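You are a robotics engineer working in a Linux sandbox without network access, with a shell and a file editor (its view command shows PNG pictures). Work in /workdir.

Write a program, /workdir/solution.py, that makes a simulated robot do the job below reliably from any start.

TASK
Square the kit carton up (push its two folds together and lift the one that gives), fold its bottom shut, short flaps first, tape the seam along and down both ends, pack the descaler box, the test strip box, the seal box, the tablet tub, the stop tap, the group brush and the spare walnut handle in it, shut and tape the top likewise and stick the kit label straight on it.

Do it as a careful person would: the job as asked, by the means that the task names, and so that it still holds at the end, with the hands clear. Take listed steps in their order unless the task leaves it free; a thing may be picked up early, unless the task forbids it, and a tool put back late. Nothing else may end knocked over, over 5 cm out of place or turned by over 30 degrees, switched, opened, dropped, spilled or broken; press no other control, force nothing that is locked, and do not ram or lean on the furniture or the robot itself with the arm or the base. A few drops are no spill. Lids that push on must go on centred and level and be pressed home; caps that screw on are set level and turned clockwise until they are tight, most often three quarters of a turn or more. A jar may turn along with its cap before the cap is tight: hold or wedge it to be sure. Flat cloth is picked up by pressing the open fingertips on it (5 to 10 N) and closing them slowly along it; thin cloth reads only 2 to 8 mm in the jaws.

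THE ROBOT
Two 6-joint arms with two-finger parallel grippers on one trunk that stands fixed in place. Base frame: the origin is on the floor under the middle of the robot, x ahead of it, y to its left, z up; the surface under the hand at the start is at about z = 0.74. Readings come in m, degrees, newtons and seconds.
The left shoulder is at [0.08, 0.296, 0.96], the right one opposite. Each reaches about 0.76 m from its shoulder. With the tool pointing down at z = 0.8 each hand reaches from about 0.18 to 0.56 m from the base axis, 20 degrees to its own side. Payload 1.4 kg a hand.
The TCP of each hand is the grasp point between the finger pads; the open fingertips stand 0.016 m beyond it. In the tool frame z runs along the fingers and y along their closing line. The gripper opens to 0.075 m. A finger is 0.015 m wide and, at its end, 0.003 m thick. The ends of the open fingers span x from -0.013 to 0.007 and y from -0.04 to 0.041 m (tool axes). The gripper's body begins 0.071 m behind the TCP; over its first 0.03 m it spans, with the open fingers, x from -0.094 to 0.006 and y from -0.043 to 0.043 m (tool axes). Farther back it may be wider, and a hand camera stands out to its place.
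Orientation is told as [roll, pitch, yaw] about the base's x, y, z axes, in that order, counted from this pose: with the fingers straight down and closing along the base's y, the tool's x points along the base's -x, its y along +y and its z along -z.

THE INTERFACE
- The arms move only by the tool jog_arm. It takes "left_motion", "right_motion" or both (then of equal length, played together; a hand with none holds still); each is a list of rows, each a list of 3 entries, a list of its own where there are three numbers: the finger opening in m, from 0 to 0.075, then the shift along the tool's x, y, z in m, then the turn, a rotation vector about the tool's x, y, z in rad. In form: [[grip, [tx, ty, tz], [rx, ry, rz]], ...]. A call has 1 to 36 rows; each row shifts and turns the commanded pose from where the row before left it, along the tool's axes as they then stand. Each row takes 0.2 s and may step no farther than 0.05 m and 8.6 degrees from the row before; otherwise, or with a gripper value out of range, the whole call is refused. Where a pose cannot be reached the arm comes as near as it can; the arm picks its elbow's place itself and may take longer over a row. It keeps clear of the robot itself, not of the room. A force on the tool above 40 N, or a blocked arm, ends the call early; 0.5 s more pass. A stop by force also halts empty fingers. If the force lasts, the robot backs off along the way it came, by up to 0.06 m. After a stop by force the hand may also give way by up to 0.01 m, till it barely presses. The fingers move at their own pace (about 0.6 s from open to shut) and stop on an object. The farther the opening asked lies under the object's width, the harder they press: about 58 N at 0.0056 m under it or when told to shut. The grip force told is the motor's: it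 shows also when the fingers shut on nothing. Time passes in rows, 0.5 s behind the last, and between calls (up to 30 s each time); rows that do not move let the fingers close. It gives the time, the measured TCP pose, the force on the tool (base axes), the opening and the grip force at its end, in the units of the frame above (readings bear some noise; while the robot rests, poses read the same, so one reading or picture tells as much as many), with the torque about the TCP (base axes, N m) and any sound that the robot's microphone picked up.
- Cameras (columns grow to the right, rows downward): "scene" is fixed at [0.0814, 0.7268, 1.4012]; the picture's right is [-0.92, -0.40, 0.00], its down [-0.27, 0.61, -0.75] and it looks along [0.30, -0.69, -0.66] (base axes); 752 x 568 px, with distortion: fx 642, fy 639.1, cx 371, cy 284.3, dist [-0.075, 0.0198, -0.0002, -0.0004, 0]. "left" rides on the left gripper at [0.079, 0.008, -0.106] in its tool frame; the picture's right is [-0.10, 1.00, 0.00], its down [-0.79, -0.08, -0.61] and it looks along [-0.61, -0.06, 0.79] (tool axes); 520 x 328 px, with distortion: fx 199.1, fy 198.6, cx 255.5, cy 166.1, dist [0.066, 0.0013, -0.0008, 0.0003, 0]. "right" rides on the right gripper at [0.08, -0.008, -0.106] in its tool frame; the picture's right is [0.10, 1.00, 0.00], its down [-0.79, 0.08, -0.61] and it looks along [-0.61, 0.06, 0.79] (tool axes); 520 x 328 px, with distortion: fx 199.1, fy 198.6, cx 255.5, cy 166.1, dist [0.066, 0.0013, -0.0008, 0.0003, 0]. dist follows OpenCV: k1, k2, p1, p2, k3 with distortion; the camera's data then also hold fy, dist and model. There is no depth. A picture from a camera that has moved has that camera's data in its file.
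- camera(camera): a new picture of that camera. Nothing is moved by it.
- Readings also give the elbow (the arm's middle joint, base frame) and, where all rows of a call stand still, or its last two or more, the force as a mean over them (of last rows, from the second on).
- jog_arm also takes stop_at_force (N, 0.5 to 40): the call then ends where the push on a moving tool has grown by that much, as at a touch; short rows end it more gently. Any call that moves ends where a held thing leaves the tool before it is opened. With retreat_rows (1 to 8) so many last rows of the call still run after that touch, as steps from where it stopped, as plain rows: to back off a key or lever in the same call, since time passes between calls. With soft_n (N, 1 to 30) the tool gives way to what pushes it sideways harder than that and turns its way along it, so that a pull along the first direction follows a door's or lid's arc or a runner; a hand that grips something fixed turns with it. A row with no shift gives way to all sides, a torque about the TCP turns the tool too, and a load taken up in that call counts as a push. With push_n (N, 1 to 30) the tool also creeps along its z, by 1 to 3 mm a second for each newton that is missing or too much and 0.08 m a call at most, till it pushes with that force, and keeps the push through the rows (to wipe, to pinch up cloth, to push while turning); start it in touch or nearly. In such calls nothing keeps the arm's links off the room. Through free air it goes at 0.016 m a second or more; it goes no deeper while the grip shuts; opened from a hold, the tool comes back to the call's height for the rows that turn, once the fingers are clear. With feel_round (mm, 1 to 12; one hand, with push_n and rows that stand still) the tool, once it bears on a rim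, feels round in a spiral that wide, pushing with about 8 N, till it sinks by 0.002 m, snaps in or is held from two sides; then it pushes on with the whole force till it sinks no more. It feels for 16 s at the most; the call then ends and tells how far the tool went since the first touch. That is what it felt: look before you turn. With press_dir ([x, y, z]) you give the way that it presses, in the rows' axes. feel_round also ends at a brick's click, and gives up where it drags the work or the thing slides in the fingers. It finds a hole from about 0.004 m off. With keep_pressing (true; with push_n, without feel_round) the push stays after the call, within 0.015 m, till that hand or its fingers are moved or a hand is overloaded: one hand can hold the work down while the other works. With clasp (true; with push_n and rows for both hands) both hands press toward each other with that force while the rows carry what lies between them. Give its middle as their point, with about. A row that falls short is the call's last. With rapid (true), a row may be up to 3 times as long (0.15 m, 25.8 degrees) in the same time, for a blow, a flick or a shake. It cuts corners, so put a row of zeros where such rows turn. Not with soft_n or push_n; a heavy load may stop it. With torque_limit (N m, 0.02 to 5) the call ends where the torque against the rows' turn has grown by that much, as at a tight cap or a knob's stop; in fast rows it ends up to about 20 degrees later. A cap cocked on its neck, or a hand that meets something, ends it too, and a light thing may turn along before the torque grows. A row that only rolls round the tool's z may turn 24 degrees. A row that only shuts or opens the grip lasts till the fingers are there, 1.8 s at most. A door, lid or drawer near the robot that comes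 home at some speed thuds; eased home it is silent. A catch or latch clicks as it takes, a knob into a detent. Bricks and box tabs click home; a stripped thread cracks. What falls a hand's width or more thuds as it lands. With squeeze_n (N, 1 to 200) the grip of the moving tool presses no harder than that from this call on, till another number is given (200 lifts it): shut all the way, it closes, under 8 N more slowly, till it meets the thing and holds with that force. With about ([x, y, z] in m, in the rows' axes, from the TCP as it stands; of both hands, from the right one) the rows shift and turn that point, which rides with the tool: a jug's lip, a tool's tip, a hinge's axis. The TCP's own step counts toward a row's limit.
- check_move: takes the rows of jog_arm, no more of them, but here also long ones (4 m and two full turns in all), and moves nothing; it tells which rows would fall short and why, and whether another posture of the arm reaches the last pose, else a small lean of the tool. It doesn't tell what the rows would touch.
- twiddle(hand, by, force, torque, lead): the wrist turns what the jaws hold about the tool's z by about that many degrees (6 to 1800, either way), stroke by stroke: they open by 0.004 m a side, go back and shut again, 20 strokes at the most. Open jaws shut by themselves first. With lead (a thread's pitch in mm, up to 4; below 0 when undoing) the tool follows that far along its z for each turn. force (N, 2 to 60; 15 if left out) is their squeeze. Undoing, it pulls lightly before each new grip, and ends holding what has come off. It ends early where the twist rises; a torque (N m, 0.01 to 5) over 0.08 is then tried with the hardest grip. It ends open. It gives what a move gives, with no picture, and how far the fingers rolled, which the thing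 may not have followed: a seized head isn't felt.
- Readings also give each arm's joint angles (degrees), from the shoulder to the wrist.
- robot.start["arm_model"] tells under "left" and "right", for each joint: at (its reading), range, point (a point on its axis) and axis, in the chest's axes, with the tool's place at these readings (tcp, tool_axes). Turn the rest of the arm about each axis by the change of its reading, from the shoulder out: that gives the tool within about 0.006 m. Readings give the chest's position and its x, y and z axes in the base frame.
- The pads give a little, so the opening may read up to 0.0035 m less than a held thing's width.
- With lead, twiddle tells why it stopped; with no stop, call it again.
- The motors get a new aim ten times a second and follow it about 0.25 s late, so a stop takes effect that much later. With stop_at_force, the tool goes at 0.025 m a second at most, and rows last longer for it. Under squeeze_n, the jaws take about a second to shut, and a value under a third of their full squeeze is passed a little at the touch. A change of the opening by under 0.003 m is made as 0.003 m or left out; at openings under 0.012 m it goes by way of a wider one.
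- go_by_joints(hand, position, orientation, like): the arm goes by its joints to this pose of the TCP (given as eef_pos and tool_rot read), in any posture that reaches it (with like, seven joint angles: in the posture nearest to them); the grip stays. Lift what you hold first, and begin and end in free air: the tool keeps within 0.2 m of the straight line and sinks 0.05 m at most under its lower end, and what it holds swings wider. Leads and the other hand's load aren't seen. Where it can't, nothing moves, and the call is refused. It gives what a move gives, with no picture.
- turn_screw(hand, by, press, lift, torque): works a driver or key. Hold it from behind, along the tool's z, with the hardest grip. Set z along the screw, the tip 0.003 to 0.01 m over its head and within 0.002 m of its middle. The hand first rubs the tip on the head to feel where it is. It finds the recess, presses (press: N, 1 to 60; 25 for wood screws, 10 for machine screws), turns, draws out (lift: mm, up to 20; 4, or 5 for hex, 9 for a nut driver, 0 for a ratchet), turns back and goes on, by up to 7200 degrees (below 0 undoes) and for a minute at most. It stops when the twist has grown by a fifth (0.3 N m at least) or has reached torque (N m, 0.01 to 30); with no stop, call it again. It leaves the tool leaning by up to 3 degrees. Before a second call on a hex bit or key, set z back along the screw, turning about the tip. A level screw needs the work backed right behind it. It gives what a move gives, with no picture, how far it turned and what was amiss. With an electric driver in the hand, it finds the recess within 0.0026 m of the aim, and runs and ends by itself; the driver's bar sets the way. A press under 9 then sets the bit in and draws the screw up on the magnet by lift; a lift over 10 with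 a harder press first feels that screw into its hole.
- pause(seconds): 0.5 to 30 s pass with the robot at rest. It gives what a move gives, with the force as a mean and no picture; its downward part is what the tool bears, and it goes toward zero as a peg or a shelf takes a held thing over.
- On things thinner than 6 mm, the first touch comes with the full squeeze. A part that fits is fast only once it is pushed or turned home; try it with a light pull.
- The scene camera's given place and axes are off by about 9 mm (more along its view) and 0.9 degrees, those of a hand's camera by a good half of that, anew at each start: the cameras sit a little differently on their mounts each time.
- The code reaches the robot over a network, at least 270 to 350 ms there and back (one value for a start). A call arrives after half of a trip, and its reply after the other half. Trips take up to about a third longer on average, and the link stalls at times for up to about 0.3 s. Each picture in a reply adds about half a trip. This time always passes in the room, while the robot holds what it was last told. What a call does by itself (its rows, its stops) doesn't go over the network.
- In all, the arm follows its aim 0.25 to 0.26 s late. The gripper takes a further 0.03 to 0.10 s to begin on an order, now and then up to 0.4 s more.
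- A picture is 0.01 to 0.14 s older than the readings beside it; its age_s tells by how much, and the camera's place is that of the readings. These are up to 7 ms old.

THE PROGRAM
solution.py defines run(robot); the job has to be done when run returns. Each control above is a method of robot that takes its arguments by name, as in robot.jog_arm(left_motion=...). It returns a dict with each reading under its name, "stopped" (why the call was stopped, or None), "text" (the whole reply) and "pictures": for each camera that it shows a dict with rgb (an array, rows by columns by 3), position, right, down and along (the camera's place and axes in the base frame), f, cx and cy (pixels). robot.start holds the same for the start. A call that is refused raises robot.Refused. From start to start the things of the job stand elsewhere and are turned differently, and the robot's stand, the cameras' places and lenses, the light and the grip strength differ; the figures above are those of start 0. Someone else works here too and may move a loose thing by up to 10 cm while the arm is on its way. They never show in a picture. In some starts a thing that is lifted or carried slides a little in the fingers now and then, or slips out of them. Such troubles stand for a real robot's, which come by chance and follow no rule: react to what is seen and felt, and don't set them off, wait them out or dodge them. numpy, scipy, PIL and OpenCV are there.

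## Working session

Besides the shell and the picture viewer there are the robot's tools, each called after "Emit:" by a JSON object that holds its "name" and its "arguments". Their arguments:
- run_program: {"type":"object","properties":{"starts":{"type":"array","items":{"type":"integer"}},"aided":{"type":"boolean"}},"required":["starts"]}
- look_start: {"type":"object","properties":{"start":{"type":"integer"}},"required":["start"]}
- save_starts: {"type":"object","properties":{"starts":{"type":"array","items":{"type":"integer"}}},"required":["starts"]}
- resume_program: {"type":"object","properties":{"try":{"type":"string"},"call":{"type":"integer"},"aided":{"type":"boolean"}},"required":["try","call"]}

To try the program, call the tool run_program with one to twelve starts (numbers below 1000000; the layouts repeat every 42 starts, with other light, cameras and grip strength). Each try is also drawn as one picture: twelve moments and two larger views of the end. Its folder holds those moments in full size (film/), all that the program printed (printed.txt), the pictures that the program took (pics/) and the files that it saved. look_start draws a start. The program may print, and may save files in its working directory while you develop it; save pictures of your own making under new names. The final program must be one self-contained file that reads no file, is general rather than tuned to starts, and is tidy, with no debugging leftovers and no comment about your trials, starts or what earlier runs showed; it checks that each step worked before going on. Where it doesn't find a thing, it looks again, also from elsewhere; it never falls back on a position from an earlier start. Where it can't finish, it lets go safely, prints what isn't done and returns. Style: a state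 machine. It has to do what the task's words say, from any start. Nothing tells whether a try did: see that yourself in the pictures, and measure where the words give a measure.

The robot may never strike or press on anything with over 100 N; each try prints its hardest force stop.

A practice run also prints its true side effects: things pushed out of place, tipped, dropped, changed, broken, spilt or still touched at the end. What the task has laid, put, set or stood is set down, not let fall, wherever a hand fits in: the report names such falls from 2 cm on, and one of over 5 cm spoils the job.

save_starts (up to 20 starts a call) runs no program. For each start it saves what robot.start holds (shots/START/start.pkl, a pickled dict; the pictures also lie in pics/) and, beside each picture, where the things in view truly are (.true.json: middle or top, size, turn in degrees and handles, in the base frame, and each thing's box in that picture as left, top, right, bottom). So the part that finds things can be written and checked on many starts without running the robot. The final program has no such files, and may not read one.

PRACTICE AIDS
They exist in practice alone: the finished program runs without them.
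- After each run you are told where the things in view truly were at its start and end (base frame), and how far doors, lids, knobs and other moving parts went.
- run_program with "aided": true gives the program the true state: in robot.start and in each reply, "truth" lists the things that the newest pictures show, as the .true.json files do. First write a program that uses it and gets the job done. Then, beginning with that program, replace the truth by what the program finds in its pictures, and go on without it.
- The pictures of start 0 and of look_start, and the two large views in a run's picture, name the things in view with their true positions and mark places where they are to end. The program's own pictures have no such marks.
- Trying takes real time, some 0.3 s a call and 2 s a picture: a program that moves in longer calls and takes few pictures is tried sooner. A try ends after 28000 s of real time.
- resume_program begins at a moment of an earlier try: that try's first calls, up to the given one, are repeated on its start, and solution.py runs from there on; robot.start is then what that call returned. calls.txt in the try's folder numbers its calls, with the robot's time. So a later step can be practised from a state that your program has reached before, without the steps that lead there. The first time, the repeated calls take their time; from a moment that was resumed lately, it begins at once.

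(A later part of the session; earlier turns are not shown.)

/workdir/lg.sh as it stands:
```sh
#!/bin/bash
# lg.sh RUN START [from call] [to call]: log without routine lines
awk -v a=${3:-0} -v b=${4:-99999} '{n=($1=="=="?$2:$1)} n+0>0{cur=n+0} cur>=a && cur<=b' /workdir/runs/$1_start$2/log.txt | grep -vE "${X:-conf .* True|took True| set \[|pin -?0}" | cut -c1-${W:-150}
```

Emit:
{"name": "run_program", "arguments": {"starts": [0,1,2,3,6,8,9,16], "aided": true}}

```text
start 0: the program ran to its end; ended at 2276 s after 1266 calls; force stops 1, the hardest at 40 N; side effects: none; picture: runs/083_start0/film.png
truly, at the start (base frame, m): kit carton middle [0.352, -0.067, 0.742], turned -66.0 degrees; descaler box middle [0.262, 0.214, 0.757], turned -39.0 degrees; kit carton inside top [0.312, -0.085, 0.828], turned -66.0 degrees; test strip box middle [0.357, 0.268, 0.751], turned -107.0 degrees; seal box middle [0.423, 0.145, 0.753], turned 42.0 degrees; tablet tub middle [0.425, 0.407, 0.759], turned -164.0 degrees; stop tap middle [0.521, 0.198, 0.758], turned -175.0 degrees; group brush middle [0.493, 0.308, 0.755], turned 4.0 degrees; spare walnut handle middle [0.554, 0.057, 0.754], turned 116.0 degrees; kit label middle [0.622, -0.262, 0.815], turned -102.0 degrees; kit carton front bottom flap middle [0.267, -0.105, 0.742], turned to 0.0 degrees (shut 90.0, open 0.0); kit carton left bottom flap middle [0.256, -0.071, 0.749], turned to 0.0 degrees (shut 90.0, open 0.0); kit carton left wall middle [0.338, -0.034, 0.749], turned to 2.0 degrees (shut 90.0, open 0.0); kit carton back bottom flap middle [0.336, -0.26, 0.752], turned to 0.0 degrees (shut 90.0, open 0.0); kit carton back wall middle [0.421, -0.222, 0.752], turned to 178.0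 degrees (shut 90.0, open 0.0); kit carton left top flap middle [0.42, 0.002, 0.749], turned to 0.0 degrees (shut 90.0, open 0.0)
truly, at the end (base frame, m): kit carton middle [0.555, 0.173, 0.792], turned -105.0 degrees; kit label middle [0.44, 0.209, 0.845], turned -17.0 degrees; kit carton back top flap middle [0.428, 0.205, 0.843], turned to 90.2 degrees (shut 90.0, open 0.0); kit carton right top flap middle [0.45, 0.118, 0.839], turned to 90.0 degrees (shut 90.0, open 0.0); kit carton back wall middle [0.386, 0.216, 0.792], turned to 90.6 degrees (shut 90.0, open 0.0); kit carton right wall middle [0.439, 0.076, 0.792], turned to 89.4 degrees (shut 90.0, open 0.0); kit carton front top flap middle [0.513, 0.184, 0.843], turned to 90.2 degrees (shut 90.0, open 0.0); kit carton left top flap middle [0.491, 0.27, 0.839], turned to 90.0 degrees (shut 90.0, open 0.0); kit carton left wall middle [0.502, 0.312, 0.792], turned to 89.4 degrees (shut 90.0, open 0.0); blue tape gun middle [0.503, -0.489, 0.769], turned 43.0 degrees
truly, parts that move: kit carton front bottom flap turns from 90 (shut) to 0 (open) degrees: 0 at the start, -2.8 to 90.3 on the way, 90.2 at the end; kit carton left bottom flap turns from 90 (shut) to 0 (open) degrees: 0 at the start, -0.6 to 152.4 on the way, 89.7 at the end; kit carton left wall turns from 90 (shut) to 0 (open) degrees: 2 at the start, 2 to 135 on the way, 89.4 at the end; kit carton back bottom flap turns from 90 (shut) to 0 (open) degrees: 0 at the start, -1.5 to 90.3 on the way, 90 at the end; kit carton back wall turns from 90 (shut) to 0 (open) degrees: 178 at the start, 45 to 178 on the way, 90.6 at the end; kit carton left top flap turns from 90 (shut) to 0 (open) degrees: 0 at the start, -1 to 154.1 on the way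, 90 at the end; kit carton back top flap turns from 90 (shut) to 0 (open) degrees: 0 at the start, 0 to 90.3 on the way, 90.2 at the end; kit carton front top flap turns from 90 (shut) to 0 (open) degrees: 0 at the start, -1 to 90.3 on the way, 90.2 at the end

start 1: the program ran to its end; ended at 2044 s after 1142 calls; force stops 0; side effects: none; picture: runs/083_start1/film.png
truly, at the start (base frame, m): kit carton middle [0.437, 0.005, 0.742], turned -101.0 degrees; descaler box middle [0.672, 0.218, 0.757], turned 56.0 degrees; kit carton inside top [0.393, 0.014, 0.828], turned -101.0 degrees; test strip box middle [0.429, 0.417, 0.751], turned -29.0 degrees; seal box middle [0.416, 0.24, 0.753], turned 95.0 degrees; tablet tub middle [0.505, 0.302, 0.759], turned -94.0 degrees; stop tap middle [0.309, 0.422, 0.758], turned 80.0 degrees; group brush middle [0.533, 0.194, 0.755], turned -160.0 degrees; spare walnut handle middle [0.643, -0.068, 0.754], turned -158.0 degrees; kit label middle [0.681, -0.22, 0.815], turned -67.0 degrees; kit carton back bottom flap middle [0.312, -0.143, 0.752], turned to 0.0 degrees (shut 90.0, open 0.0); kit carton back wall middle [0.404, -0.161, 0.752], turned to 178.0 degrees (shut 90.0, open 0.0); kit carton front bottom flap middle [0.345, 0.023, 0.742], turned to 0.0 degrees (shut 90.0, open 0.0); kit carton left bottom flap middle [0.355, 0.057, 0.749], turned to 0.0 degrees (shut 90.0, open 0.0); kit carton left wall middle [0.444, 0.04, 0.749], turned to 2.0 degrees (shut 90.0, open 0.0); kit carton back top flap middle [0.496, -0.18, 0.752], turned to 0.0 degrees (shut 90.0, open 0.0)
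truly, at the end (base frame, m): kit carton middle [0.546, 0.148, 0.792], turned -109.0 degrees; kit label middle [0.681, -0.22, 0.815], turned -67.0 degrees; kit carton back top flap middle [0.422, 0.187, 0.843], turned to 90.2 degrees (shut 90.0, open 0.0); kit carton right top flap middle [0.438, 0.1, 0.839], turned to 89.9 degrees (shut 90.0, open 0.0); kit carton back wall middle [0.381, 0.201, 0.792], turned to 91.0 degrees (shut 90.0, open 0.0); kit carton right wall middle [0.425, 0.059, 0.792], turned to 89.0 degrees (shut 90.0, open 0.0); kit carton front top flap middle [0.505, 0.162, 0.843], turned to 90.2 degrees (shut 90.0, open 0.0); kit carton left top flap middle [0.489, 0.249, 0.839], turned to 89.9 degrees (shut 90.0, open 0.0); kit carton left wall middle [0.502, 0.29, 0.792], turned to 89.0 degrees (shut 90.0, open 0.0)
truly, parts that move: kit carton back bottom flap turns from 90 (shut) to 0 (open) degrees: 0 at the start, -1.5 to 90.3 on the way, 90.2 at the end; kit carton back wall turns from 90 (shut) to 0 (open) degrees: 178 at the start, 45.8 to 178 on the way, 91 at the end; kit carton front bottom flap turns from 90 (shut) to 0 (open) degrees: 0 at the start, -1.2 to 90.3 on the way, 90.1 at the end; kit carton left bottom flap turns from 90 (shut) to 0 (open) degrees: 0 at the start, -0.8 to 155.6 on the way, 89.7 at the end; kit carton left wall turns from 90 (shut) to 0 (open) degrees: 2 at the start, 2 to 134.2 on the way, 89 at the end; kit carton back top flap turns from 90 (shut) to 0 (open) degrees: 0 at the start, 0 to 90.3 on the way, 90.2 at the end; kit carton left top flap turns from 90 (shut) to 0 (open) degrees: 0 at the start, -0.4 to 152.6 on the way, 89.9 at the end; kit carton front top flap turns from 90 (shut) to 0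 (open) degrees: 0 at the start, -0.2 to 90.3 on the way, 90.2 at the end

start 2: the program ran to its end; ended at 886 s after 493 calls; force stops 0; side effects: none; picture: runs/083_start2/film.png
truly, at the start (base frame, m): kit carton middle [0.34, -0.031, 0.742], turned -90.0 degrees; descaler box middle [0.311, 0.195, 0.757], turned 155.0 degrees; kit carton inside top [0.295, -0.031, 0.828], turned -90.0 degrees; test strip box middle [0.421, 0.201, 0.751], turned 107.0 degrees; seal box middle [0.432, 0.316, 0.753], turned 41.0 degrees; tablet tub middle [0.289, 0.373, 0.759], turned 86.0 degrees; stop tap middle [0.501, 0.217, 0.758], turned -58.0 degrees; group brush middle [0.625, 0.282, 0.755], turned 149.0 degrees; spare walnut handle middle [0.651, 0.053, 0.754], turned 77.0 degrees; kit label middle [0.664, -0.272, 0.815], turned -71.0 degrees; kit carton back wall middle [0.341, -0.201, 0.752], turned to 178.0 degrees (shut 90.0, open 0.0); kit carton back bottom flap middle [0.247, -0.202, 0.752], turned to 0.0 degrees (shut 90.0, open 0.0); kit carton left wall middle [0.34, 0.004, 0.749], turned to 2.0 degrees (shut 90.0, open 0.0); kit carton front bottom flap middle [0.246, -0.032, 0.742], turned to 0.0 degrees (shut 90.0, open 0.0); kit carton back top flap middle [0.435, -0.2, 0.752], turned to 0.0 degrees (shut 90.0, open 0.0); kit carton left bottom flap middle [0.25, 0.003, 0.749], turned to 0.0 degrees (shut 90.0, open 0.0)
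truly, at the end (base frame, m): kit carton middle [0.425, -0.105, 0.876], turned -29.0 degrees; descaler box middle [0.514, 0.471, 0.757], turned -120.0 degrees; kit carton inside top [0.467, -0.029, 0.921], turned -29.0 degrees; test strip box middle [0.441, 0.471, 0.751], turned -121.0 degrees; seal box middle [0.365, 0.503, 0.753], turned -1.0 degrees; tablet tub middle [0.275, 0.498, 0.76], turned -95.0 degrees; stop tap middle [0.26, 0.426, 0.758], turned 90.0 degrees; group brush middle [0.625, 0.282, 0.755], turned 149.0 degrees; spare walnut handle middle [0.556, 0.383, 0.754], turned -149.0 degrees; kit label middle [0.664, -0.272, 0.815], turned -71.0 degrees; kit carton front bottom flap middle [0.446, -0.067, 0.927], turned to 90.2 degrees (shut 90.0, open 0.0); kit carton left bottom flap middle [0.401, 0.007, 0.923], turned to 90.0 degrees (shut 90.0, open 0.0); kit carton right bottom flap middle [0.54, -0.068, 0.923], turned to 90.0 degrees (shut 90.0, open 0.0); kit carton left wall middle [0.364, 0.029, 0.876], turned to 87.8 degrees (shut 90.0, open 0.0); kit carton back bottom flap middle [0.494, 0.006, 0.927], turned to 90.3 degrees (shut 90.0, open 0.0); kit carton right wall middle [0.577, -0.09, 0.876], turned to 87.8 degrees (shut 90.0, open 0.0)
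truly, parts that move: kit carton back wall turns from 90 (shut) to 0 (open) degrees: 178 at the start, 45 to 178 on the way, 92.2 at the end; kit carton back bottom flap turns from 90 (shut) to 0 (open) degrees: 0 at the start, 0 to 90.3 on the way, 90.3 at the end; kit carton left wall turns from 90 (shut) to 0 (open) degrees: 2 at the start, 2 to 135 on the way, 87.8 at the end; kit carton front bottom flap turns from 90 (shut) to 0 (open) degrees: 0 at the start, 0 to 90.3 on the way, 90.2 at the end; kit carton back top flap turns from 90 (shut) to 0 (open) degrees: 0 at the start, 0 to 0 on the way, 0 at the end; kit carton left bottom flap turns from 90 (shut) to 0 (open) degrees: 0 at the start, -0.4 to 155.1 on the way, 90 at the end; kit carton left top flap turns from 90 (shut) to 0 (open) degrees: 0 at the start, 0 to 3.1 on the way, 1.1 at the end; kit carton front top flap turns from 90 (shut) to 0 (open) degrees: 0 at the start, 0 to 1.2 on the way, 1.2 at the end

start 3: the program ran to its end; ended at 2452 s after 1418 calls; force stops 0; side effects: none; picture: runs/083_start3/film.png
truly, at the start (base frame, m): kit carton middle [0.34, -0.158, 0.742], turned -80.0 degrees; descaler box middle [0.374, 0.074, 0.757], turned 102.0 degrees; kit carton inside top [0.296, -0.166, 0.828], turned -80.0 degrees; test strip box middle [0.248, 0.134, 0.751], turned -142.0 degrees; seal box middle [0.554, 0.106, 0.753], turned 170.0 degrees; tablet tub middle [0.377, 0.232, 0.759], turned -21.0 degrees; stop tap middle [0.501, 0.2, 0.758], turned 17.0 degrees; group brush middle [0.582, -0.017, 0.755], turned 146.0 degrees; spare walnut handle middle [0.541, -0.151, 0.754], turned -87.0 degrees; kit label middle [0.566, -0.343, 0.815], turned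 -116.0 degrees; kit carton left wall middle [0.334, -0.124, 0.749], turned to 2.0 degrees (shut 90.0, open 0.0); kit carton front bottom flap middle [0.248, -0.174, 0.742], turned to 0.0 degrees (shut 90.0, open 0.0); kit carton left bottom flap middle [0.245, -0.139, 0.749], turned to 0.0 degrees (shut 90.0, open 0.0); kit carton back wall middle [0.369, -0.326, 0.752], turned to 178.0 degrees (shut 90.0, open 0.0); kit carton back bottom flap middle [0.276, -0.341, 0.752], turned to 0.0 degrees (shut 90.0, open 0.0); kit carton front top flap middle [0.433, -0.142, 0.742], turned to 0.0 degrees (shut 90.0, open 0.0)
truly, at the end (base frame, m): kit carton middle [0.406, 0.146, 0.792], turned -52.0 degrees; stop tap middle [0.376, 0.14, 0.814], turned 127.0 degrees; kit label middle [0.566, -0.343, 0.815], turned -116.0 degrees; blue tape gun middle [0.521, -0.576, 0.769], turned 36.0 degrees; label feeder middle [0.589, -0.355, 0.777], turned -116.0 degrees; kit carton left top flap middle [0.29, 0.154, 0.841], turned to 87.9 degrees (shut 90.0, open 0.0); kit carton left wall middle [0.263, 0.187, 0.792], turned to 89.3 degrees (shut 90.0, open 0.0); kit carton front top flap middle [0.38, 0.126, 0.871], turned to 50.5 degrees (shut 90.0, open 0.0); kit carton back top flap middle [0.298, 0.059, 0.869], turned to 53.3 degrees (shut 90.0, open 0.0); kit carton back wall middle [0.271, 0.037, 0.792], turned to 90.7 degrees (shut 90.0, open 0.0); kit carton right top flap middle [0.387, 0.03, 0.841], turned to 88.0 degrees (shut 90.0, open 0.0)
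truly, parts that move: kit carton left wall turns from 90 (shut) to 0 (open) degrees: 2 at the start, 2 to 135 on the way, 89.3 at the end; kit carton front bottom flap turns from 90 (shut) to 0 (open) degrees: 0 at the start, 0 to 90.3 on the way, 90.2 at the end; kit carton left bottom flap turns from 90 (shut) to 0 (open) degrees: 0 at the start, 0 to 155.6 on the way, 89.8 at the end; kit carton back wall turns from 90 (shut) to 0 (open) degrees: 178 at the start, 45 to 178 on the way, 90.7 at the end; kit carton back bottom flap turns from 90 (shut) to 0 (open) degrees: 0 at the start, -1.4 to 90.3 on the way, 90.2 at the end; kit carton front top flap turns from 90 (shut) to 0 (open) degrees: 0 at the start, -2.6 to 90.3 on the way, 50.5 at the end; kit carton right bottom flap turns from 90 (shut) to 0 (open) degrees: -0 at the start, -0.1 to 153.2 on the way, 89.7 at the end; kit carton back top flap turns from 90 (shut) to 0 (open) degrees: 0 at the start, -0.4 to 90.3 on the way, 53.3 at the end

start 6: the program ran to its end; ended at 924 s after 498 calls; force stops 0; side effects: none; picture: runs/083_start6/film.png
truly, at the start (base frame, m): kit carton middle [0.465, 0.025, 0.742], turned -90.0 degrees; descaler box middle [0.628, 0.293, 0.757], turned -19.0 degrees; kit carton inside top [0.42, 0.025, 0.828], turned -90.0 degrees; test strip box middle [0.329, 0.345, 0.751], turned -60.0 degrees; seal box middle [0.475, 0.264, 0.753], turned 76.0 degrees; tablet tub middle [0.507, 0.365, 0.759], turned 149.0 degrees; stop tap middle [0.431, 0.173, 0.758], turned -6.0 degrees; group brush middle [0.683, 0.19, 0.755], turned 168.0 degrees; spare walnut handle middle [0.71, -0.046, 0.754], turned -17.0 degrees; kit label middle [0.695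, -0.2, 0.815], turned -90.0 degrees; blue tape gun middle [0.493, -0.396, 0.769], turned 2.0 degrees; kit carton right bottom flap middle [0.375, -0.18, 0.745], turned to -0.0 degrees (shut 90.0, open 0.0); kit carton back bottom flap middle [0.371, -0.145, 0.752], turned to 0.0 degrees (shut 90.0, open 0.0); kit carton right wall middle [0.465, -0.18, 0.745], turned to 2.0 degrees (shut 90.0, open 0.0); kit carton back wall middle [0.465, -0.145, 0.752], turned to 178.0 degrees (shut 90.0, open 0.0)
truly, at the end (base frame, m): kit carton middle [0.248, 0.012, 0.876], turned -51.0 degrees; descaler box middle [0.628, 0.293, 0.757], turned -19.0 degrees; kit carton inside top [0.316, 0.067, 0.921], turned -51.0 degrees; test strip box middle [0.399, 0.514, 0.751], turned 60.0 degrees; seal box middle [0.324, 0.439, 0.753], turned -91.0 degrees; stop tap middle [0.398, 0.441, 0.758], turned 0.0 degrees; group brush middle [0.683, 0.19, 0.755], turned 168.0 degrees; spare walnut handle middle [0.471, 0.511, 0.754], turned -119.0 degrees; kit label middle [0.695, -0.2, 0.815], turned -90.0 degrees; kit carton left bottom flap middle [0.267, 0.125, 0.923], turned to 90.0 degrees (shut 90.0, open 0.0); kit carton back bottom flap middle [0.354, 0.089, 0.927], turned to 90.2 degrees (shut 90.0, open 0.0); kit carton left wall middle [0.241, 0.159, 0.876], turned to 87.7 degrees (shut 90.0, open 0.0); kit carton front bottom flap middle [0.282, 0.039, 0.927], turned to 90.2 degrees (shut 90.0, open 0.0); kit carton back wall middle [0.387, 0.117, 0.876], turned to 92.3 degrees (shut 90.0, open 0.0); kit carton right bottom flap middle [0.369, 0.004, 0.923], turned to 90.0 degrees (shut 90.0, open 0.0); kit carton left top flap middle [0.242, 0.158, 0.787], turned to 1.1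 degrees (shut 90.0, open 0.0)
truly, parts that move: kit carton right bottom flap turns from 90 (shut) to 0 (open) degrees: -0 at the start, -0 to 152.1 on the way, 90 at the end; kit carton back bottom flap turns from 90 (shut) to 0 (open) degrees: 0 at the start, -2.9 to 90.3 on the way, 90.2 at the end; kit carton right wall turns from 90 (shut) to 0 (open) degrees: 2 at the start, 2 to 92.1 on the way, 87.7 at the end; kit carton back wall turns from 90 (shut) to 0 (open) degrees: 178 at the start, 45 to 178 on the way, 92.3 at the end; kit carton left bottom flap turns from 90 (shut) to 0 (open) degrees: 0 at the start, -0.3 to 153.8 on the way, 90 at the end; kit carton front bottom flap turns from 90 (shut) to 0 (open) degrees: 0 at the start, 0 to 90.3 on the way, 90.2 at the end; kit carton left wall turns from 90 (shut) to 0 (open) degrees: 2 at the start, 2 to 135 on the way, 87.7 at the end; kit carton left top flap turns from 90 (shut) to 0 (open) degrees: 0 at the start, 0 to 4 on the way, 1.1 at the end

start 8: the program ran to its end; ended at 1964 s after 1185 calls; force stops 2, the hardest at 46 N; side effects: none; picture: runs/083_start8/film.png
truly, at the start (base frame, m): kit carton middle [0.315, -0.025, 0.742], turned -90.0 degrees; descaler box middle [0.42, 0.331, 0.757], turned 96.0 degrees; kit carton inside top [0.27, -0.025, 0.828], turned -90.0 degrees; test strip box middle [0.301, 0.371, 0.751], turned -146.0 degrees; seal box middle [0.517, 0.226, 0.753], turned 14.0 degrees; tablet tub middle [0.382, 0.206, 0.759], turned 27.0 degrees; stop tap middle [0.282, 0.157, 0.758], turned -71.0 degrees; group brush middle [0.527, 0.124, 0.755], turned 45.0 degrees; spare walnut handle middle [0.519, -0.081, 0.754], turned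 25.0 degrees; kit label middle [0.545, -0.25, 0.815], turned -90.0 degrees; kit carton front bottom flap middle [0.221, -0.025, 0.742], turned to 0.0 degrees (shut 90.0, open 0.0); kit carton left bottom flap middle [0.225, 0.01, 0.749], turned to 0.0 degrees (shut 90.0, open 0.0); kit carton left wall middle [0.315, 0.01, 0.749], turned to 2.0 degrees (shut 90.0, open 0.0); kit carton back bottom flap middle [0.221, -0.195, 0.752], turned to 0.0 degrees (shut 90.0, open 0.0); kit carton back wall middle [0.315, -0.195, 0.752], turned to 178.0 degrees (shut 90.0, open 0.0); kit carton left top flap middle [0.405, 0.01, 0.749], turned to 0.0 degrees (shut 90.0, open 0.0)
truly, at the end (base frame, m): kit carton middle [0.415, -0.069, 0.876], turned -29.0 degrees; descaler box middle [0.323, 0.5, 0.757], turned 180.0 degrees; test strip box middle [0.206, 0.501, 0.751], turned 179.0 degrees; seal box middle [0.249, 0.423, 0.753], turned -61.0 degrees; tablet tub middle [0.418, 0.503, 0.766], turned -161.0 degrees; stop tap middle [0.23, 0.332, 0.758], turned 60.0 degrees; group brush middle [0.246, 0.26, 0.755], turned -120.0 degrees; spare walnut handle middle [0.504, 0.46, 0.754], turned 93.0 degrees; kit label middle [0.546, -0.25, 0.815], turned -90.0 degrees; kit carton front bottom flap middle [0.43, -0.041, 0.957], turned to 46.8 degrees (shut 90.0, open 0.0); kit carton left bottom flap middle [0.39, 0.042, 0.924], turned to 89.4 degrees (shut 90.0, open 0.0); kit carton left wall middle [0.353, 0.064, 0.876], turned to 87.7 degrees (shut 90.0, open 0.0); kit carton right bottom flap middle [0.529, -0.031, 0.924], turned to 89.4 degrees (shut 90.0, open 0.0); kit carton back bottom flap middle [0.488, 0.052, 0.956], turned to 48.2 degrees (shut 90.0, open 0.0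); kit carton front top flap middle [0.415, -0.068, 0.783], turned to 0.8 degrees (shut 90.0, open 0.0); kit carton right wall middle [0.566, -0.052, 0.876], turned to 87.7 degrees (shut 90.0, open 0.0)
truly, parts that move: kit carton front bottom flap turns from 90 (shut) to 0 (open) degrees: 0 at the start, -0.2 to 89.8 on the way, 46.8 at the end; kit carton left bottom flap turns from 90 (shut) to 0 (open) degrees: 0 at the start, -1.2 to 156.4 on the way, 89.4 at the end; kit carton left wall turns from 90 (shut) to 0 (open) degrees: 2 at the start, 2 to 134 on the way, 87.7 at the end; kit carton back bottom flap turns from 90 (shut) to 0 (open) degrees: 0 at the start, -1.4 to 90 on the way, 48.2 at the end; kit carton back wall turns from 90 (shut) to 0 (open) degrees: 178 at the start, 46 to 178 on the way, 92.3 at the end; kit carton left top flap turns from 90 (shut) to 0 (open) degrees: 0 at the start, 0 to 3.3 on the way, 1 at the end; kit carton back top flap turns from 90 (shut) to 0 (open) degrees: 0 at the start, -1 to 0.1 on the way, -0.7 at the end; kit carton front top flap turns from 90 (shut) to 0 (open) degrees: 0 at the start, 0 to 0.8 on the way, 0.8 at the end

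start 9: the program ran to its end; ended at 1834 s after 1051 calls; force stops 0; side effects: none; picture: runs/083_start9/film.png
truly, at the start (base frame, m): kit carton middle [0.377, -0.065, 0.742], turned -89.0 degrees; descaler box middle [0.437, 0.163, 0.757], turned -176.0 degrees; kit carton inside top [0.332, -0.066, 0.828], turned -89.0 degrees; test strip box middle [0.352, 0.25, 0.751], turned -157.0 degrees; seal box middle [0.473, 0.254, 0.753], turned -70.0 degrees; tablet tub middle [0.406, 0.364, 0.759], turned -167.0 degrees; stop tap middle [0.557, 0.199, 0.758], turned -36.0 degrees; group brush middle [0.618, -0.066, 0.755], turned 88.0 degrees; spare walnut handle middle [0.57, 0.066, 0.754], turned -29.0 degrees; kit label middle [0.67, -0.294, 0.815], turned -120.0 degrees; kit carton left bottom flap middle [0.286, -0.032, 0.749], turned to 0.0 degrees (shut 90.0, open 0.0); kit carton front bottom flap middle [0.283, -0.067, 0.742], turned to 0.0 degrees (shut 90.0, open 0.0); kit carton left wall middle [0.376, -0.03, 0.749], turned to 2.0 degrees (shut 90.0, open 0.0); kit carton back bottom flap middle [0.287, -0.237, 0.752], turned to 0.0 degrees (shut 90.0, open 0.0); kit carton back wall middle [0.381, -0.235, 0.752], turned to 178.0 degrees (shut 90.0, open 0.0); kit carton left top flap middle [0.466, -0.028, 0.749], turned to 0.0 degrees (shut 90.0, open 0.0)
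truly, at the end (base frame, m): kit carton middle [0.62, 0.127, 0.792], turned -106.0 degrees; kit label middle [0.489, 0.162, 0.845], turned -16.0 degrees; kit carton back top flap middle [0.494, 0.16, 0.843], turned to 90.2 degrees (shut 90.0, open 0.0); kit carton right top flap middle [0.513, 0.075, 0.839], turned to 90.0 degrees (shut 90.0, open 0.0); kit carton left top flap middle [0.559, 0.225, 0.839], turned to 90.0 degrees (shut 90.0, open 0.0); kit carton back wall middle [0.452, 0.172, 0.792], turned to 91.2 degrees (shut 90.0, open 0.0); kit carton front top flap middle [0.578, 0.139, 0.843], turned to 90.2 degrees (shut 90.0, open 0.0); kit carton right wall middle [0.502, 0.033, 0.792], turned to 88.8 degrees (shut 90.0, open 0.0); kit carton left wall middle [0.57, 0.267, 0.792], turned to 88.8 degrees (shut 90.0, open 0.0)
truly, parts that move: kit carton left bottom flap turns from 90 (shut) to 0 (open) degrees: 0 at the start, -0.4 to 155.3 on the way, 89.8 at the end; kit carton front bottom flap turns from 90 (shut) to 0 (open) degrees: 0 at the start, -0.1 to 90.3 on the way, 90.1 at the end; kit carton left wall turns from 90 (shut) to 0 (open) degrees: 2 at the start, 2 to 135 on the way, 88.8 at the end; kit carton back bottom flap turns from 90 (shut) to 0 (open) degrees: 0 at the start, -13 to 90.3 on the way, 90 at the end; kit carton back wall turns from 90 (shut) to 0 (open) degrees: 178 at the start, 45 to 178 on the way, 91.2 at the end; kit carton left top flap turns from 90 (shut) to 0 (open) degrees: 0 at the start, -0.5 to 153.4 on the way, 90 at the end; kit carton right bottom flap turns from 90 (shut) to 0 (open) degrees: -0 at the start, -0 to 152.7 on the way, 89.7 at the end; kit carton right wall turns from 90 (shut) to 0 (open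) degrees: 2 at the start, 2 to 135 on the way, 88.8 at the end

start 16: the program ran to its end; ended at 1830 s after 1236 calls; force stops 0; side effects: none; picture: runs/083_start16/film.png
truly, at the start (base frame, m): kit carton middle [0.32, -0.033, 0.742], turned -81.0 degrees; descaler box middle [0.196, 0.182, 0.757], turned -59.0 degrees; kit carton inside top [0.276, -0.04, 0.828], turned -81.0 degrees; test strip box middle [0.4, 0.315, 0.751], turned -125.0 degrees; seal box middle [0.437, 0.196, 0.753], turned 153.0 degrees; tablet tub middle [0.522, 0.134, 0.759], turned -180.0 degrees; stop tap middle [0.305, 0.17, 0.758], turned 11.0 degrees; group brush middle [0.286, 0.337, 0.755], turned 151.0 degrees; spare walnut handle middle [0.532, -0.053, 0.754], turned -130.0 degrees; kit label middle [0.531, -0.234, 0.815], turned -91.0 degrees; kit carton left bottom flap middle [0.226, -0.013, 0.749], turned to 0.0 degrees (shut 90.0, open 0.0); kit carton front bottom flap middle [0.228, -0.048, 0.742], turned to 0.0 degrees (shut 90.0, open 0.0); kit carton left wall middle [0.315, 0.002, 0.749], turned to 2.0 degrees (shut 90.0, open 0.0); kit carton left top flap middle [0.403, 0.016, 0.749], turned to 0.0 degrees (shut 90.0, open 0.0); kit carton back bottom flap middle [0.255, -0.216, 0.752], turned to 0.0 degrees (shut 90.0, open 0.0); kit carton back wall middle [0.348, -0.201, 0.752], turned to 178.0 degrees (shut 90.0, open 0.0)
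truly, at the end (base frame, m): descaler box middle [0.245, 0.319, 0.757], turned 60.0 degrees; kit carton inside top [0.391, 0.139, 0.828], turned -102.0 degrees; test strip box middle [0.216, 0.425, 0.751], turned 120.0 degrees; seal box middle [0.304, 0.44, 0.753], turned -180.0 degrees; tablet tub middle [0.516, 0.486, 0.76], turned 1.0 degrees; stop tap middle [0.348, 0.501, 0.758], turned 0.0 degrees; group brush middle [0.228, 0.498, 0.755], turned 180.0 degrees; spare walnut handle middle [0.519, 0.353, 0.754], turned -90.0 degrees; kit label middle [0.532, -0.234, 0.815], turned -91.0 degrees; kit carton back wall middle [0.399, -0.036, 0.752], turned to 178.0 degrees (shut 90.0, open 0.0); kit carton back bottom flap middle [0.307, -0.016, 0.751], turned to 0.4 degrees (shut 90.0, open 0.0); kit carton left bottom flap middle [0.355, 0.183, 0.748], turned to 0.3 degrees (shut 90.0, open 0.0); kit carton right bottom flap middle [0.303, -0.051, 0.745], turned to -0.1 degrees (shut 90.0, open 0.0); kit carton right wall middle [0.391, -0.071, 0.745], turned to 2.0 degrees (shut 90.0, open 0.0); kit carton front bottom flap middle [0.343, 0.15, 0.742], turned to 0.0 degrees (shut 90.0, open 0.0); kit carton left wall middle [0.442, 0.164, 0.749], turned to 2.0 degrees (shut 90.0, open 0.0)
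truly, parts that move: kit carton left bottom flap turns from 90 (shut) to 0 (open) degrees: 0 at the start, -0.1 to 0.4 on the way, 0.3 at the end; kit carton front bottom flap turns from 90 (shut) to 0 (open) degrees: 0 at the start, -0.1 to 0.4 on the way, 0 at the end; kit carton left wall turns from 90 (shut) to 0 (open) degrees: 2 at the start, 2 to 2 on the way, 2 at the end; kit carton left top flap turns from 90 (shut) to 0 (open) degrees: 0 at the start, 0 to 0.1 on the way, 0.1 at the end; kit carton back bottom flap turns from 90 (shut) to 0 (open) degrees: 0 at the start, -0.1 to 0.5 on the way, 0.4 at the end; kit carton back wall turns from 90 (shut) to 0 (open) degrees: 178 at the start, 178 to 178 on the way, 178 at the end; kit carton right bottom flap turns from 90 (shut) to 0 (open) degrees: -0 at the start, -0.1 to 0.5 on the way, -0.1 at the end; kit carton right top flap turns from 90 (shut) to 0 (open) degrees: -0 at the start, -0 to -0 on the way, 0 at the end
```

```bash
cd /workdir; for s in 0 1 2 3 6 8 9 16; do echo "--- $s"; grep -E "^==|Trouble|Error|to do" runs/083_start$s/log.txt | awk '/^==/{if($4!=last){printf "%s:%s ",$2,$4}else{printf "+"};last=$4;next}{print "\n   " substr($0,1,150)}'; echo; done
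```

```text
--- 0
0:survey 101:clear 235:place_flat ++272:loosen 306:square 320:place_flat +345:loosen 382:place_flat 388:loosen 415:square 
   Trouble in square: the move was stopped: stopped in row 3 (left hand): the force on the tool passed its limit at 40 N (the readings are from after the
420:recover 430:square 448:stand_up 461:fold_short_flaps 483:crease_short_flaps 501:bend_long_flaps 538:press_long_flaps 568:take_gun +603:tape_seam 665:lay_gun 674:check_tape 686:turn_over +++
   Trouble in turn_over: the move was stopped: stopped in row 7 (left hand): the arm was blocked; the commanded pose is now the measured one
740:recover 749:turn_over 749:pack +++++++888:fold_short_flaps 911:crease_short_flaps 931:bend_long_flaps 968:press_long_flaps 994:take_gun 1011:tape_seam 1074:lay_gun 1081:check_tape 1093:take_gun 1109:tape_seam 1174:lay_gun 1181:check_tape 1193:face_carton +1211:take_label 1225:stick_label 1240:check_label 
   Trouble in check_label: the carton does not look as it should
1252:recover 
   Trouble in recover: the carton does not look as it should

   to do ['square the carton', 'pack the items', 'stick the label straight on', 'put the tape gun back']

--- 1
0:survey 101:clear 248:place_flat +270:loosen 308:place_flat ++349:loosen 375:square 393:stand_up 406:fold_short_flaps 429:crease_short_flaps 449:bend_long_flaps 486:press_long_flaps 513:take_gun 527:tape_seam 593:lay_gun 601:check_tape 613:turn_over ++++668:pack +++++++822:fold_short_flaps 846:crease_short_flaps 865:bend_long_flaps 902:press_long_flaps 930:take_gun 947:tape_seam 1011:lay_gun 1018:check_tape 1030:face_carton +1049:take_label 1073:stick_label 1088:check_label 
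   Trouble in check_label: the carton does not look as it should
1100:recover 
   Trouble in recover: the carton does not look as it should
+
   Trouble in recover: the carton does not look as it should
+
   Trouble in recover: the carton does not look as it should

   to do ['square the carton', 'pack the items', 'stick the label straight on', 'put the tape gun back']

--- 2
0:survey 101:clear 211:place_flat +232:loosen 257:square 275:stand_up 289:fold_short_flaps 312:crease_short_flaps 332:bend_long_flaps 370:press_long_flaps 399:take_gun 413:tape_seam 
   Trouble in tape_seam: the move was stopped: stopped in row 5 (right hand): the arm was blocked; the commanded pose is now the measured one
476:recover 493:tape_seam 
   TypeError: 'NoneType' object is not subscriptable

--- 3
0:survey 101:clear 266:place_flat ++305:loosen 329:square 347:stand_up 360:fold_short_flaps 382:crease_short_flaps 402:bend_long_flaps 441:press_long_flaps 467:take_gun 482:tape_seam 548:lay_gun 555:check_tape 567:take_gun 582:tape_seam 646:lay_gun 653:check_tape 665:turn_over +++705:pack +++++++++900:fold_short_flaps 924:crease_short_flaps 945:bend_long_flaps 982:press_long_flaps 1008:take_gun 1017:tape_seam 1092:lay_gun 1100:check_tape 1112:take_gun +1134:tape_seam 1208:lay_gun 1218:check_tape 1230:take_gun ++++++++++++
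   to do ['square the carton', 'pack the items', 'tape the top', 'stick the label straight on', 'put the tape gun back']

--- 6
0:survey 101:clear 254:place_flat +275:loosen 300:square 318:stand_up 331:fold_short_flaps 351:crease_short_flaps 371:bend_long_flaps 410:press_long_flaps 438:take_gun 453:tape_seam 
   Trouble in tape_seam: the move was stopped: stopped in row 4 (right hand): the arm was blocked; the commanded pose is now the measured one
480:recover 498:tape_seam 
   TypeError: 'NoneType' object is not subscriptable

--- 8
0:survey 101:clear 230:place_flat ++++++++++++++++++++++++++++++++++++++++++++965:loosen 
   Trouble in loosen: the move was stopped: stopped in row 4 (left hand): the force on the tool passed its limit at 46 N (the readings are from after the
977:recover 987:loosen 1013:square 1031:stand_up 
   Trouble in stand_up: the move was stopped: stopped in row 3 (left hand): the force on the tool passed its limit at 40 N (the readings are from after t
1034:recover 1043:stand_up 1056:fold_short_flaps 1077:crease_short_flaps 1097:bend_long_flaps 1120:crease_short_flaps 1138:bend_long_flaps 1158:press_long_flaps 
   to do ['square the carton', 'fold and tape the bottom', 'pack the items', 'tape the top', 'stick the label straight on', 'put the tape gun back']

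--- 9
0:survey 101:clear 238:place_flat +257:loosen 284:square 302:stand_up 315:fold_short_flaps 337:crease_short_flaps 357:bend_long_flaps 396:press_long_flaps 423:take_gun 437:tape_seam 506:lay_gun 514:check_tape 526:turn_over +++
   Trouble in turn_over: the move was stopped: stopped in row 6 (left hand): the arm was blocked; the commanded pose is now the measured one
582:recover 592:turn_over 592:pack ++++++++750:fold_short_flaps 772:crease_short_flaps 793:bend_long_flaps 830:press_long_flaps 857:take_gun 874:tape_seam 940:lay_gun 947:check_tape 959:face_carton +979:take_label 993:stick_label 1011:check_label 
   Trouble in check_label: the carton does not look as it should
1023:recover 
   Trouble in recover: the carton does not look as it should
+
   Trouble in recover: the carton does not look as it should

   to do ['square the carton', 'pack the items', 'stick the label straight on', 'put the tape gun back']

--- 16
0:survey 101:clear 275:place_flat +++++++++++++++++++++++++++++++++++++++++++++++++++++++++
   to do ['square the carton', 'fold and tape the bottom', 'pack the items', 'tape the top', 'stick the label straight on', 'put the tape gun back']
```

```bash
cd /workdir && W=170 ./lg.sh 083 16 270 330; grep edges runs/083_start{8,16}/log.txt | cut -c1-150; W=170 ./lg.sh 083 8 228 280;  W=170 ./lg.sh 083 8 930 1060
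```

```text
== 275 447s place_flat
281 SEE q0.94 n3 319 -32 y-81 s1 f0/0 err [-2  1 -2] max 4 y-81 t0 th=2 
293 479s slide  y-107 t0 th=2 
== 293 479s place_flat
299 SEE q0.93 n3 445 102 y-107 s1 f0/0 err [-1  0 -2] max 3 th=2 
310 504s slide  th=2 
== 310 504s place_flat
316 SEE q0.93 n3 461 107 y-110 s1 f0/0 err [ 0  0 -2] max 3 th=2 
326 527s slide  th=2 
== 326 527s place_flat
runs/083_start8/log.txt:edges (array([ 0.13, -0.75]), array([0.81, 0.54])) bench [  0.42   0.12 -90.  ] 312 -24 y-91 s2 f0/0 err [-4  1  0] max 5 ['-2
runs/083_start16/log.txt:edges (array([ 0.15 , -0.755]), array([0.83 , 0.535])) bench [  0.42   0.14 -90.  ] 317 -34 y-81 s2 f0/0 err [-3 -1  0] max 3
== 230 420s place_flat
236 SEE q0.95 n3 310 -25 y-89 s1 f0/0 err [-4  0 -2] max 6 y-90 t0 th=2 
249 455s slide  y-99 t0 th=2 
== 249 455s place_flat
255 SEE q0.91 n3 430 108 y-99 s1 f0/0 err [ 0 -1 -2] max 4 y-99 t0 th=2 
265 481s slide  y-99 t0 th=2 
== 265 481s place_flat
271 SEE q0.91 n3 431 108 y-100 s1 f0/0 err [-1 -2 -2] max 4 y-99 t0 th=2 
280 505s slide  y-99 t0 th=2 
== 280 505s place_flat
931 SEE q0.91 n3 432 113 y-99 s1 f0/0 err [ 0 -2 -2] max 4 y-99 t0 th=2 
942 1505s slide  y-99 t0 th=2 
== 942 1505s place_flat
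948 SEE q0.91 n3 432 114 y-99 s1 f0/0 err [ 0 -1 -2] max 3 y-99 t0 th=2 
959 1531s slide  y-91 t0 th=2 
== 959 1531s place_flat
965 SEE q0.91 n3 421 120 y-92 s1 f0/0 err [ 1 -3 -2] max 4 y-91 t0 th=2 
== 965 1537s loosen
!! ["left hand out of reach, approached as far as the arm can: row 4 (row 4: the arm would meet the robot's body; short by 0.003 m and 1.0 degrees)"]
Trouble in loosen: the move was stopped: stopped in row 4 (left hand): the force on the tool passed its limit at 46 N (the readings are from after the stop); the commande
== 977 1561s recover
987 SEE q0.91 n3 421 122 y-92 s1 f0/0 err [ 1 -1 -2] max 3 y-91 t0 th=2 
== 987 1574s loosen
1007 1612s break_open  y-95 t0 th=15 
1013 SEE q0.93 n3 432 120 y-94 s12 f0/0 err [ 0 -3 -4] max 10 y-95 t0 th=15 
== 1013 1619s square
1025 1655s push_square  y-96 t0 th=83 
1031 SEE q0.94 n3 423 115 y-96 s87 f0/0 err [0 1 1] max 8 y-96 t0 th=83 
== 1031 1662s stand_up
!! reach 1031 left 14 15 -12.6 [0.405 0.3   0.902] [-25.  62.  76. 101.  24. -14.]
!! reach 1032 right 19 20 -4.3 [ 0.365 -0.072  0.902] [ 11.  32. 148. -67.  30. 122.]
!! reach 1033 left 0 3 -8.3 [0.403 0.292 0.879] [-24.  64.  77.  96.  21. -18.]
!! reach 1033 right 2 3 -5.7 [ 0.367 -0.047  0.832] [ 16.  56. 142. -94.  37. 117.]
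Trouble in stand_up: the move was stopped: stopped in row 3 (left hand): the force on the tool passed its limit at 40 N (the readings are from after the stop); the comman
== 1034 1676s recover
!! reach 1035 left 4 5 -11.5 [0.401 0.315 0.896] [-28.  61.  76.  99.  23. -23.]
1043 SEE q0.91 n3 423 116 y-96 s88 f0/0 err [1 5 1] max 13 y-96 t0 th=83 
== 1043 1695s stand_up
!! reach 1043 left 16 17 -12.7 [0.404 0.303 0.902] [-26.  62.  76. 101.  24. -14.]
!! reach 1044 right 19 20 -4.3 [ 0.367 -0.069  0.902] [ 12.  32. 148. -66.  30. 122.]
!! reach 1045 left 0 3 -8.5 [0.402 0.295 0.879] [-25.  64.  77.  96.  21. -18.]
!! reach 1045 right 2 3 -4.9 [ 0.368 -0.045  0.832] [ 16.  56. 141. -93.  37. 117.]
!! reach 1046 right 0 8 -4.9 [ 0.369 -0.041  0.832] [ 17.  56. 141. -93.  37. 117.]
!! reach 1047 right 7 22 -10.7 [ 0.399 -0.066  0.928] [ 11.  27. 136. -35.  25. 129.]
!! reach 1048 left 5 6 -5.4 [0.443 0.177 0.916] [-7. 56. 82. 93. 20. 70.]
!! reach 1048 right 5 6 -4.3 [ 0.443 -0.177  0.916] [-8. 55. 84. 92. 22. 77.]
1050 1723s roll  y-91 t90 th=83 
1056 SEE q0.88 n3 436 0 y-90 s79 f0/0 err [-2  2  1] max 6 y-91 t90 th=83 
== 1056 1735s fold_short_flaps
```

```bash
cd /workdir && cat tr.py | head -30; python3 tr.py 083_start8 256 266; python3 tr.py 083_start16 282 294; ls runs/083_start16/film | head -20
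```

```text
"""tr.py RUN A B [l|r]: tips, offsets and forces of calls A..B"""
exec(open('/workdir/lib.py').read())
run=glob.glob('/workdir/runs/'+sys.argv[1])[0];a,b=int(sys.argv[2]),int(sys.argv[3]);hs=sys.argv[4] if len(sys.argv)>4 else 'lr'
for r in recs(run):
    if a<=r['n']<=b:
        T={t['name']:t for t in r.get('truth',[])};s=str(r['n'])
        for h in HANDS:
            if h[0] in hs:
                L=r['state'][h];tip=L[0]+0.016*L[1][:,2];atip=L[2]+0.016*L[3][:,2]
                s+=f" {h[0]} {(tip*1000).round().astype(int)} off{((tip-atip)*1000).round().astype(int)} F{np.round(r[h+'_contact_force']).astype(int)} g{r[h+'_finger_gap']*1000:.0f}"
        s+=' '+' '.join(f"{n.split()[2][0]}{np.round(np.array(T[n]['centre'])*1000).astype(int)}" for n in T if n.endswith(' wall') or n=='kit carton ')[:60]
        s+=' '+str([T[n]['now'] if 'back' not in n else 180-T[n]['now'] for n in T if n.endswith(' wall')][:1])+' '+str(r.get('heard') or '')
        print(' '.join(s.split()))
256 l [364 211 783] off[-2 1 -1] F[-4 0 1] g57 r [ 278 -123 957] off[ 0 0 -1] F[0 0 0] g74 l[436 144 749] b[403 -58 752] [2.0]
257 l [363 210 783] off[-2 0 -1] F[ 3 -1 -1] g8 r [329 -25 785] off[2 2 0] F[0 0 0] g0 b[403 -58 752] l[436 144 749] [2.0]
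258 l [363 211 783] off[-3 1 -1] F[0 0 0] g0 r [328 -25 785] off[2 2 0] F[0 0 1] g0 b[403 -58 752] l[436 144 749] [2.0]
259 l [359 212 749] off[-6 2 0] F[-2 1 6] g0 r [322 -31 754] off[-5 -4 4] F[-2 0 11] g0 b[403 -58 752] l[436 144 749] [2.0]
260 l [352 209 750] off[12 -1 1] F[0 2 4] g0 r [324 -33 754] off[-16 -3 4] F[-1 3 5] g0 b[403 -58 752] l[436 144 749] [2.0]
261 l [347 209 751] off[ 7 -1 2] F[2 0 0] g0 r [324 -33 753] off[-16 -3 3] F[-5 0 11] g0 b[403 -58 752] l[436 144 749] [2.0]
262 l [343 210 750] off[3 0 1] F[ 1 -1 2] g0 r [325 -33 753] off[-15 -3 3] F[-8 -2 13] g0 b[403 -58 752] l[436 144 749] [2.0]
263 l [343 210 750] off[3 0 1] F[0 0 4] g0 r [325 -33 753] off[-15 -3 3] F[-7 -1 12] g0 b[403 -58 752] l[436 144 749] [2.0]
264 l [340 210 750] off[0 0 1] F[0 0 3] g0 r [325 -33 753] off[-15 -3 3] F[-6 -2 13] g0 b[403 -58 752] l[436 144 749] [2.0]
265 l [322 213 786] off[-18 3 -3] F[-2 1 0] g0 r [358 -23 786] off[18 7 -4] F[1 2 0] g0 b[404 -58 752] l[437 144 749] [2.0]
266 l [276 193 959] off[-2 0 1] F[0 0 0] g74 r [358 -23 786] off[18 7 -4] F[0 0 0] g0 b[404 -58 752] l[437 144 749] [2.0]
282 l [306 57 782] off[ 1 0 -2] F[-3 3 1] g59 r [ 281 -265 957] off[0 1 0] F[0 0 1] g75 l[315 2 749] [2.0]
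283 l [306 56 782] off[ 1 -1 -2] F[-3 2 2] g21 r [ 343 -179 785] off[1 1 0] F[0 0 1] g0 b[ 348 -201 752] l[315 2 749] r[ 353 -235 745] [2.0]
284 l [301 62 749] off[-4 5 0] F[-3 2 7] g0 r [ 339 -182 755] off[-4 -2 5] F[-1 0 12] g0 b[ 348 -201 752] r[ 353 -235 745] l[315 2 749] [2.0]
285 l [328 91 749] off[-4 -6 0] F[-2 0 3] g0 r [ 343 -163 754] off[-18 -22 4] F[-2 -4 10] g0 b[ 351 -187 752] r[ 355 -222 745] l[330 17 749] [2.0]
286 l [367 155 747] off[ 1 6 -2] F[-2 2 1] g0 r [ 365 -108 753] off[-19 -18 3] F[-7 -8 12] g0 b[ 368 -138 751] r[ 369 -174 744] l[367 67 749] [2.0]
287 l [395 205 744] off[-5 6 -5] F[-1 0 -2] g0 r [388 -60 752] off[-18 -20 2] F[-5 -6 8] g0 b[383 -94 750] r[ 376 -128 742] l[424 107 754] [2.0]
288 l [419 232 748] off[-1 2 -1] F[-1 1 0] g0 r [406 -27 752] off[-14 -17 2] F[-7 -9 9] g0 b[396 -64 750] r[386 -98 742] l[453 133 754] [2.0]
289 l [419 232 748] off[-1 2 -1] F[-1 1 0] g0 r [406 -27 752] off[-14 -17 2] F[-4 -5 9] g0 b[396 -64 750] r[386 -98 742] l[453 133 754] [2.0]
290 l [419 231 748] off[-1 1 -1] F[0 0 0] g0 r [406 -27 752] off[-14 -17 2] F[-5 -6 8] g0 b[396 -64 750] r[386 -98 742] l[453 133 754] [2.0]
291 l [419 232 748] off[-1 2 -1] F[ 2 1 -1] g0 r [406 -27 752] off[-14 -17 2] F[-3 -4 9] g0 b[396 -64 750] r[386 -98 742] l[453 133 754] [2.0]
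292 l [419 231 748] off[-1 1 -1] F[ 1 1 -1] g0 r [406 -27 752] off[-14 -17 2] F[-4 -5 10] g0 b[396 -64 750] r[386 -98 742] l[453 133 754] [2.0]
293 l [424 226 796] off[ 4 -4 7] F[ 0 0 -3] g0 r [433 3 788] off[13 13 -2] F[0 1 0] g0 b[398 -61 752] l[456 135 749] r[387 -95 745] [2.0]
294 l [277 213 958] off[-1 0 -1] F[2 0 0] g74 r [433 3 787] off[13 13 -3] F[0 0 0] g0 b[398 -61 752] r[387 -95 745] [2.0]
00_0s.png
01_140s.png
02_487s.png
03_773s.png
04_1052s.png
05_1191s.png
06_1331s.png
07_1476s.png
08_1621s.png
09_1694s.png
10_1764s.png
11_1830s.png
```

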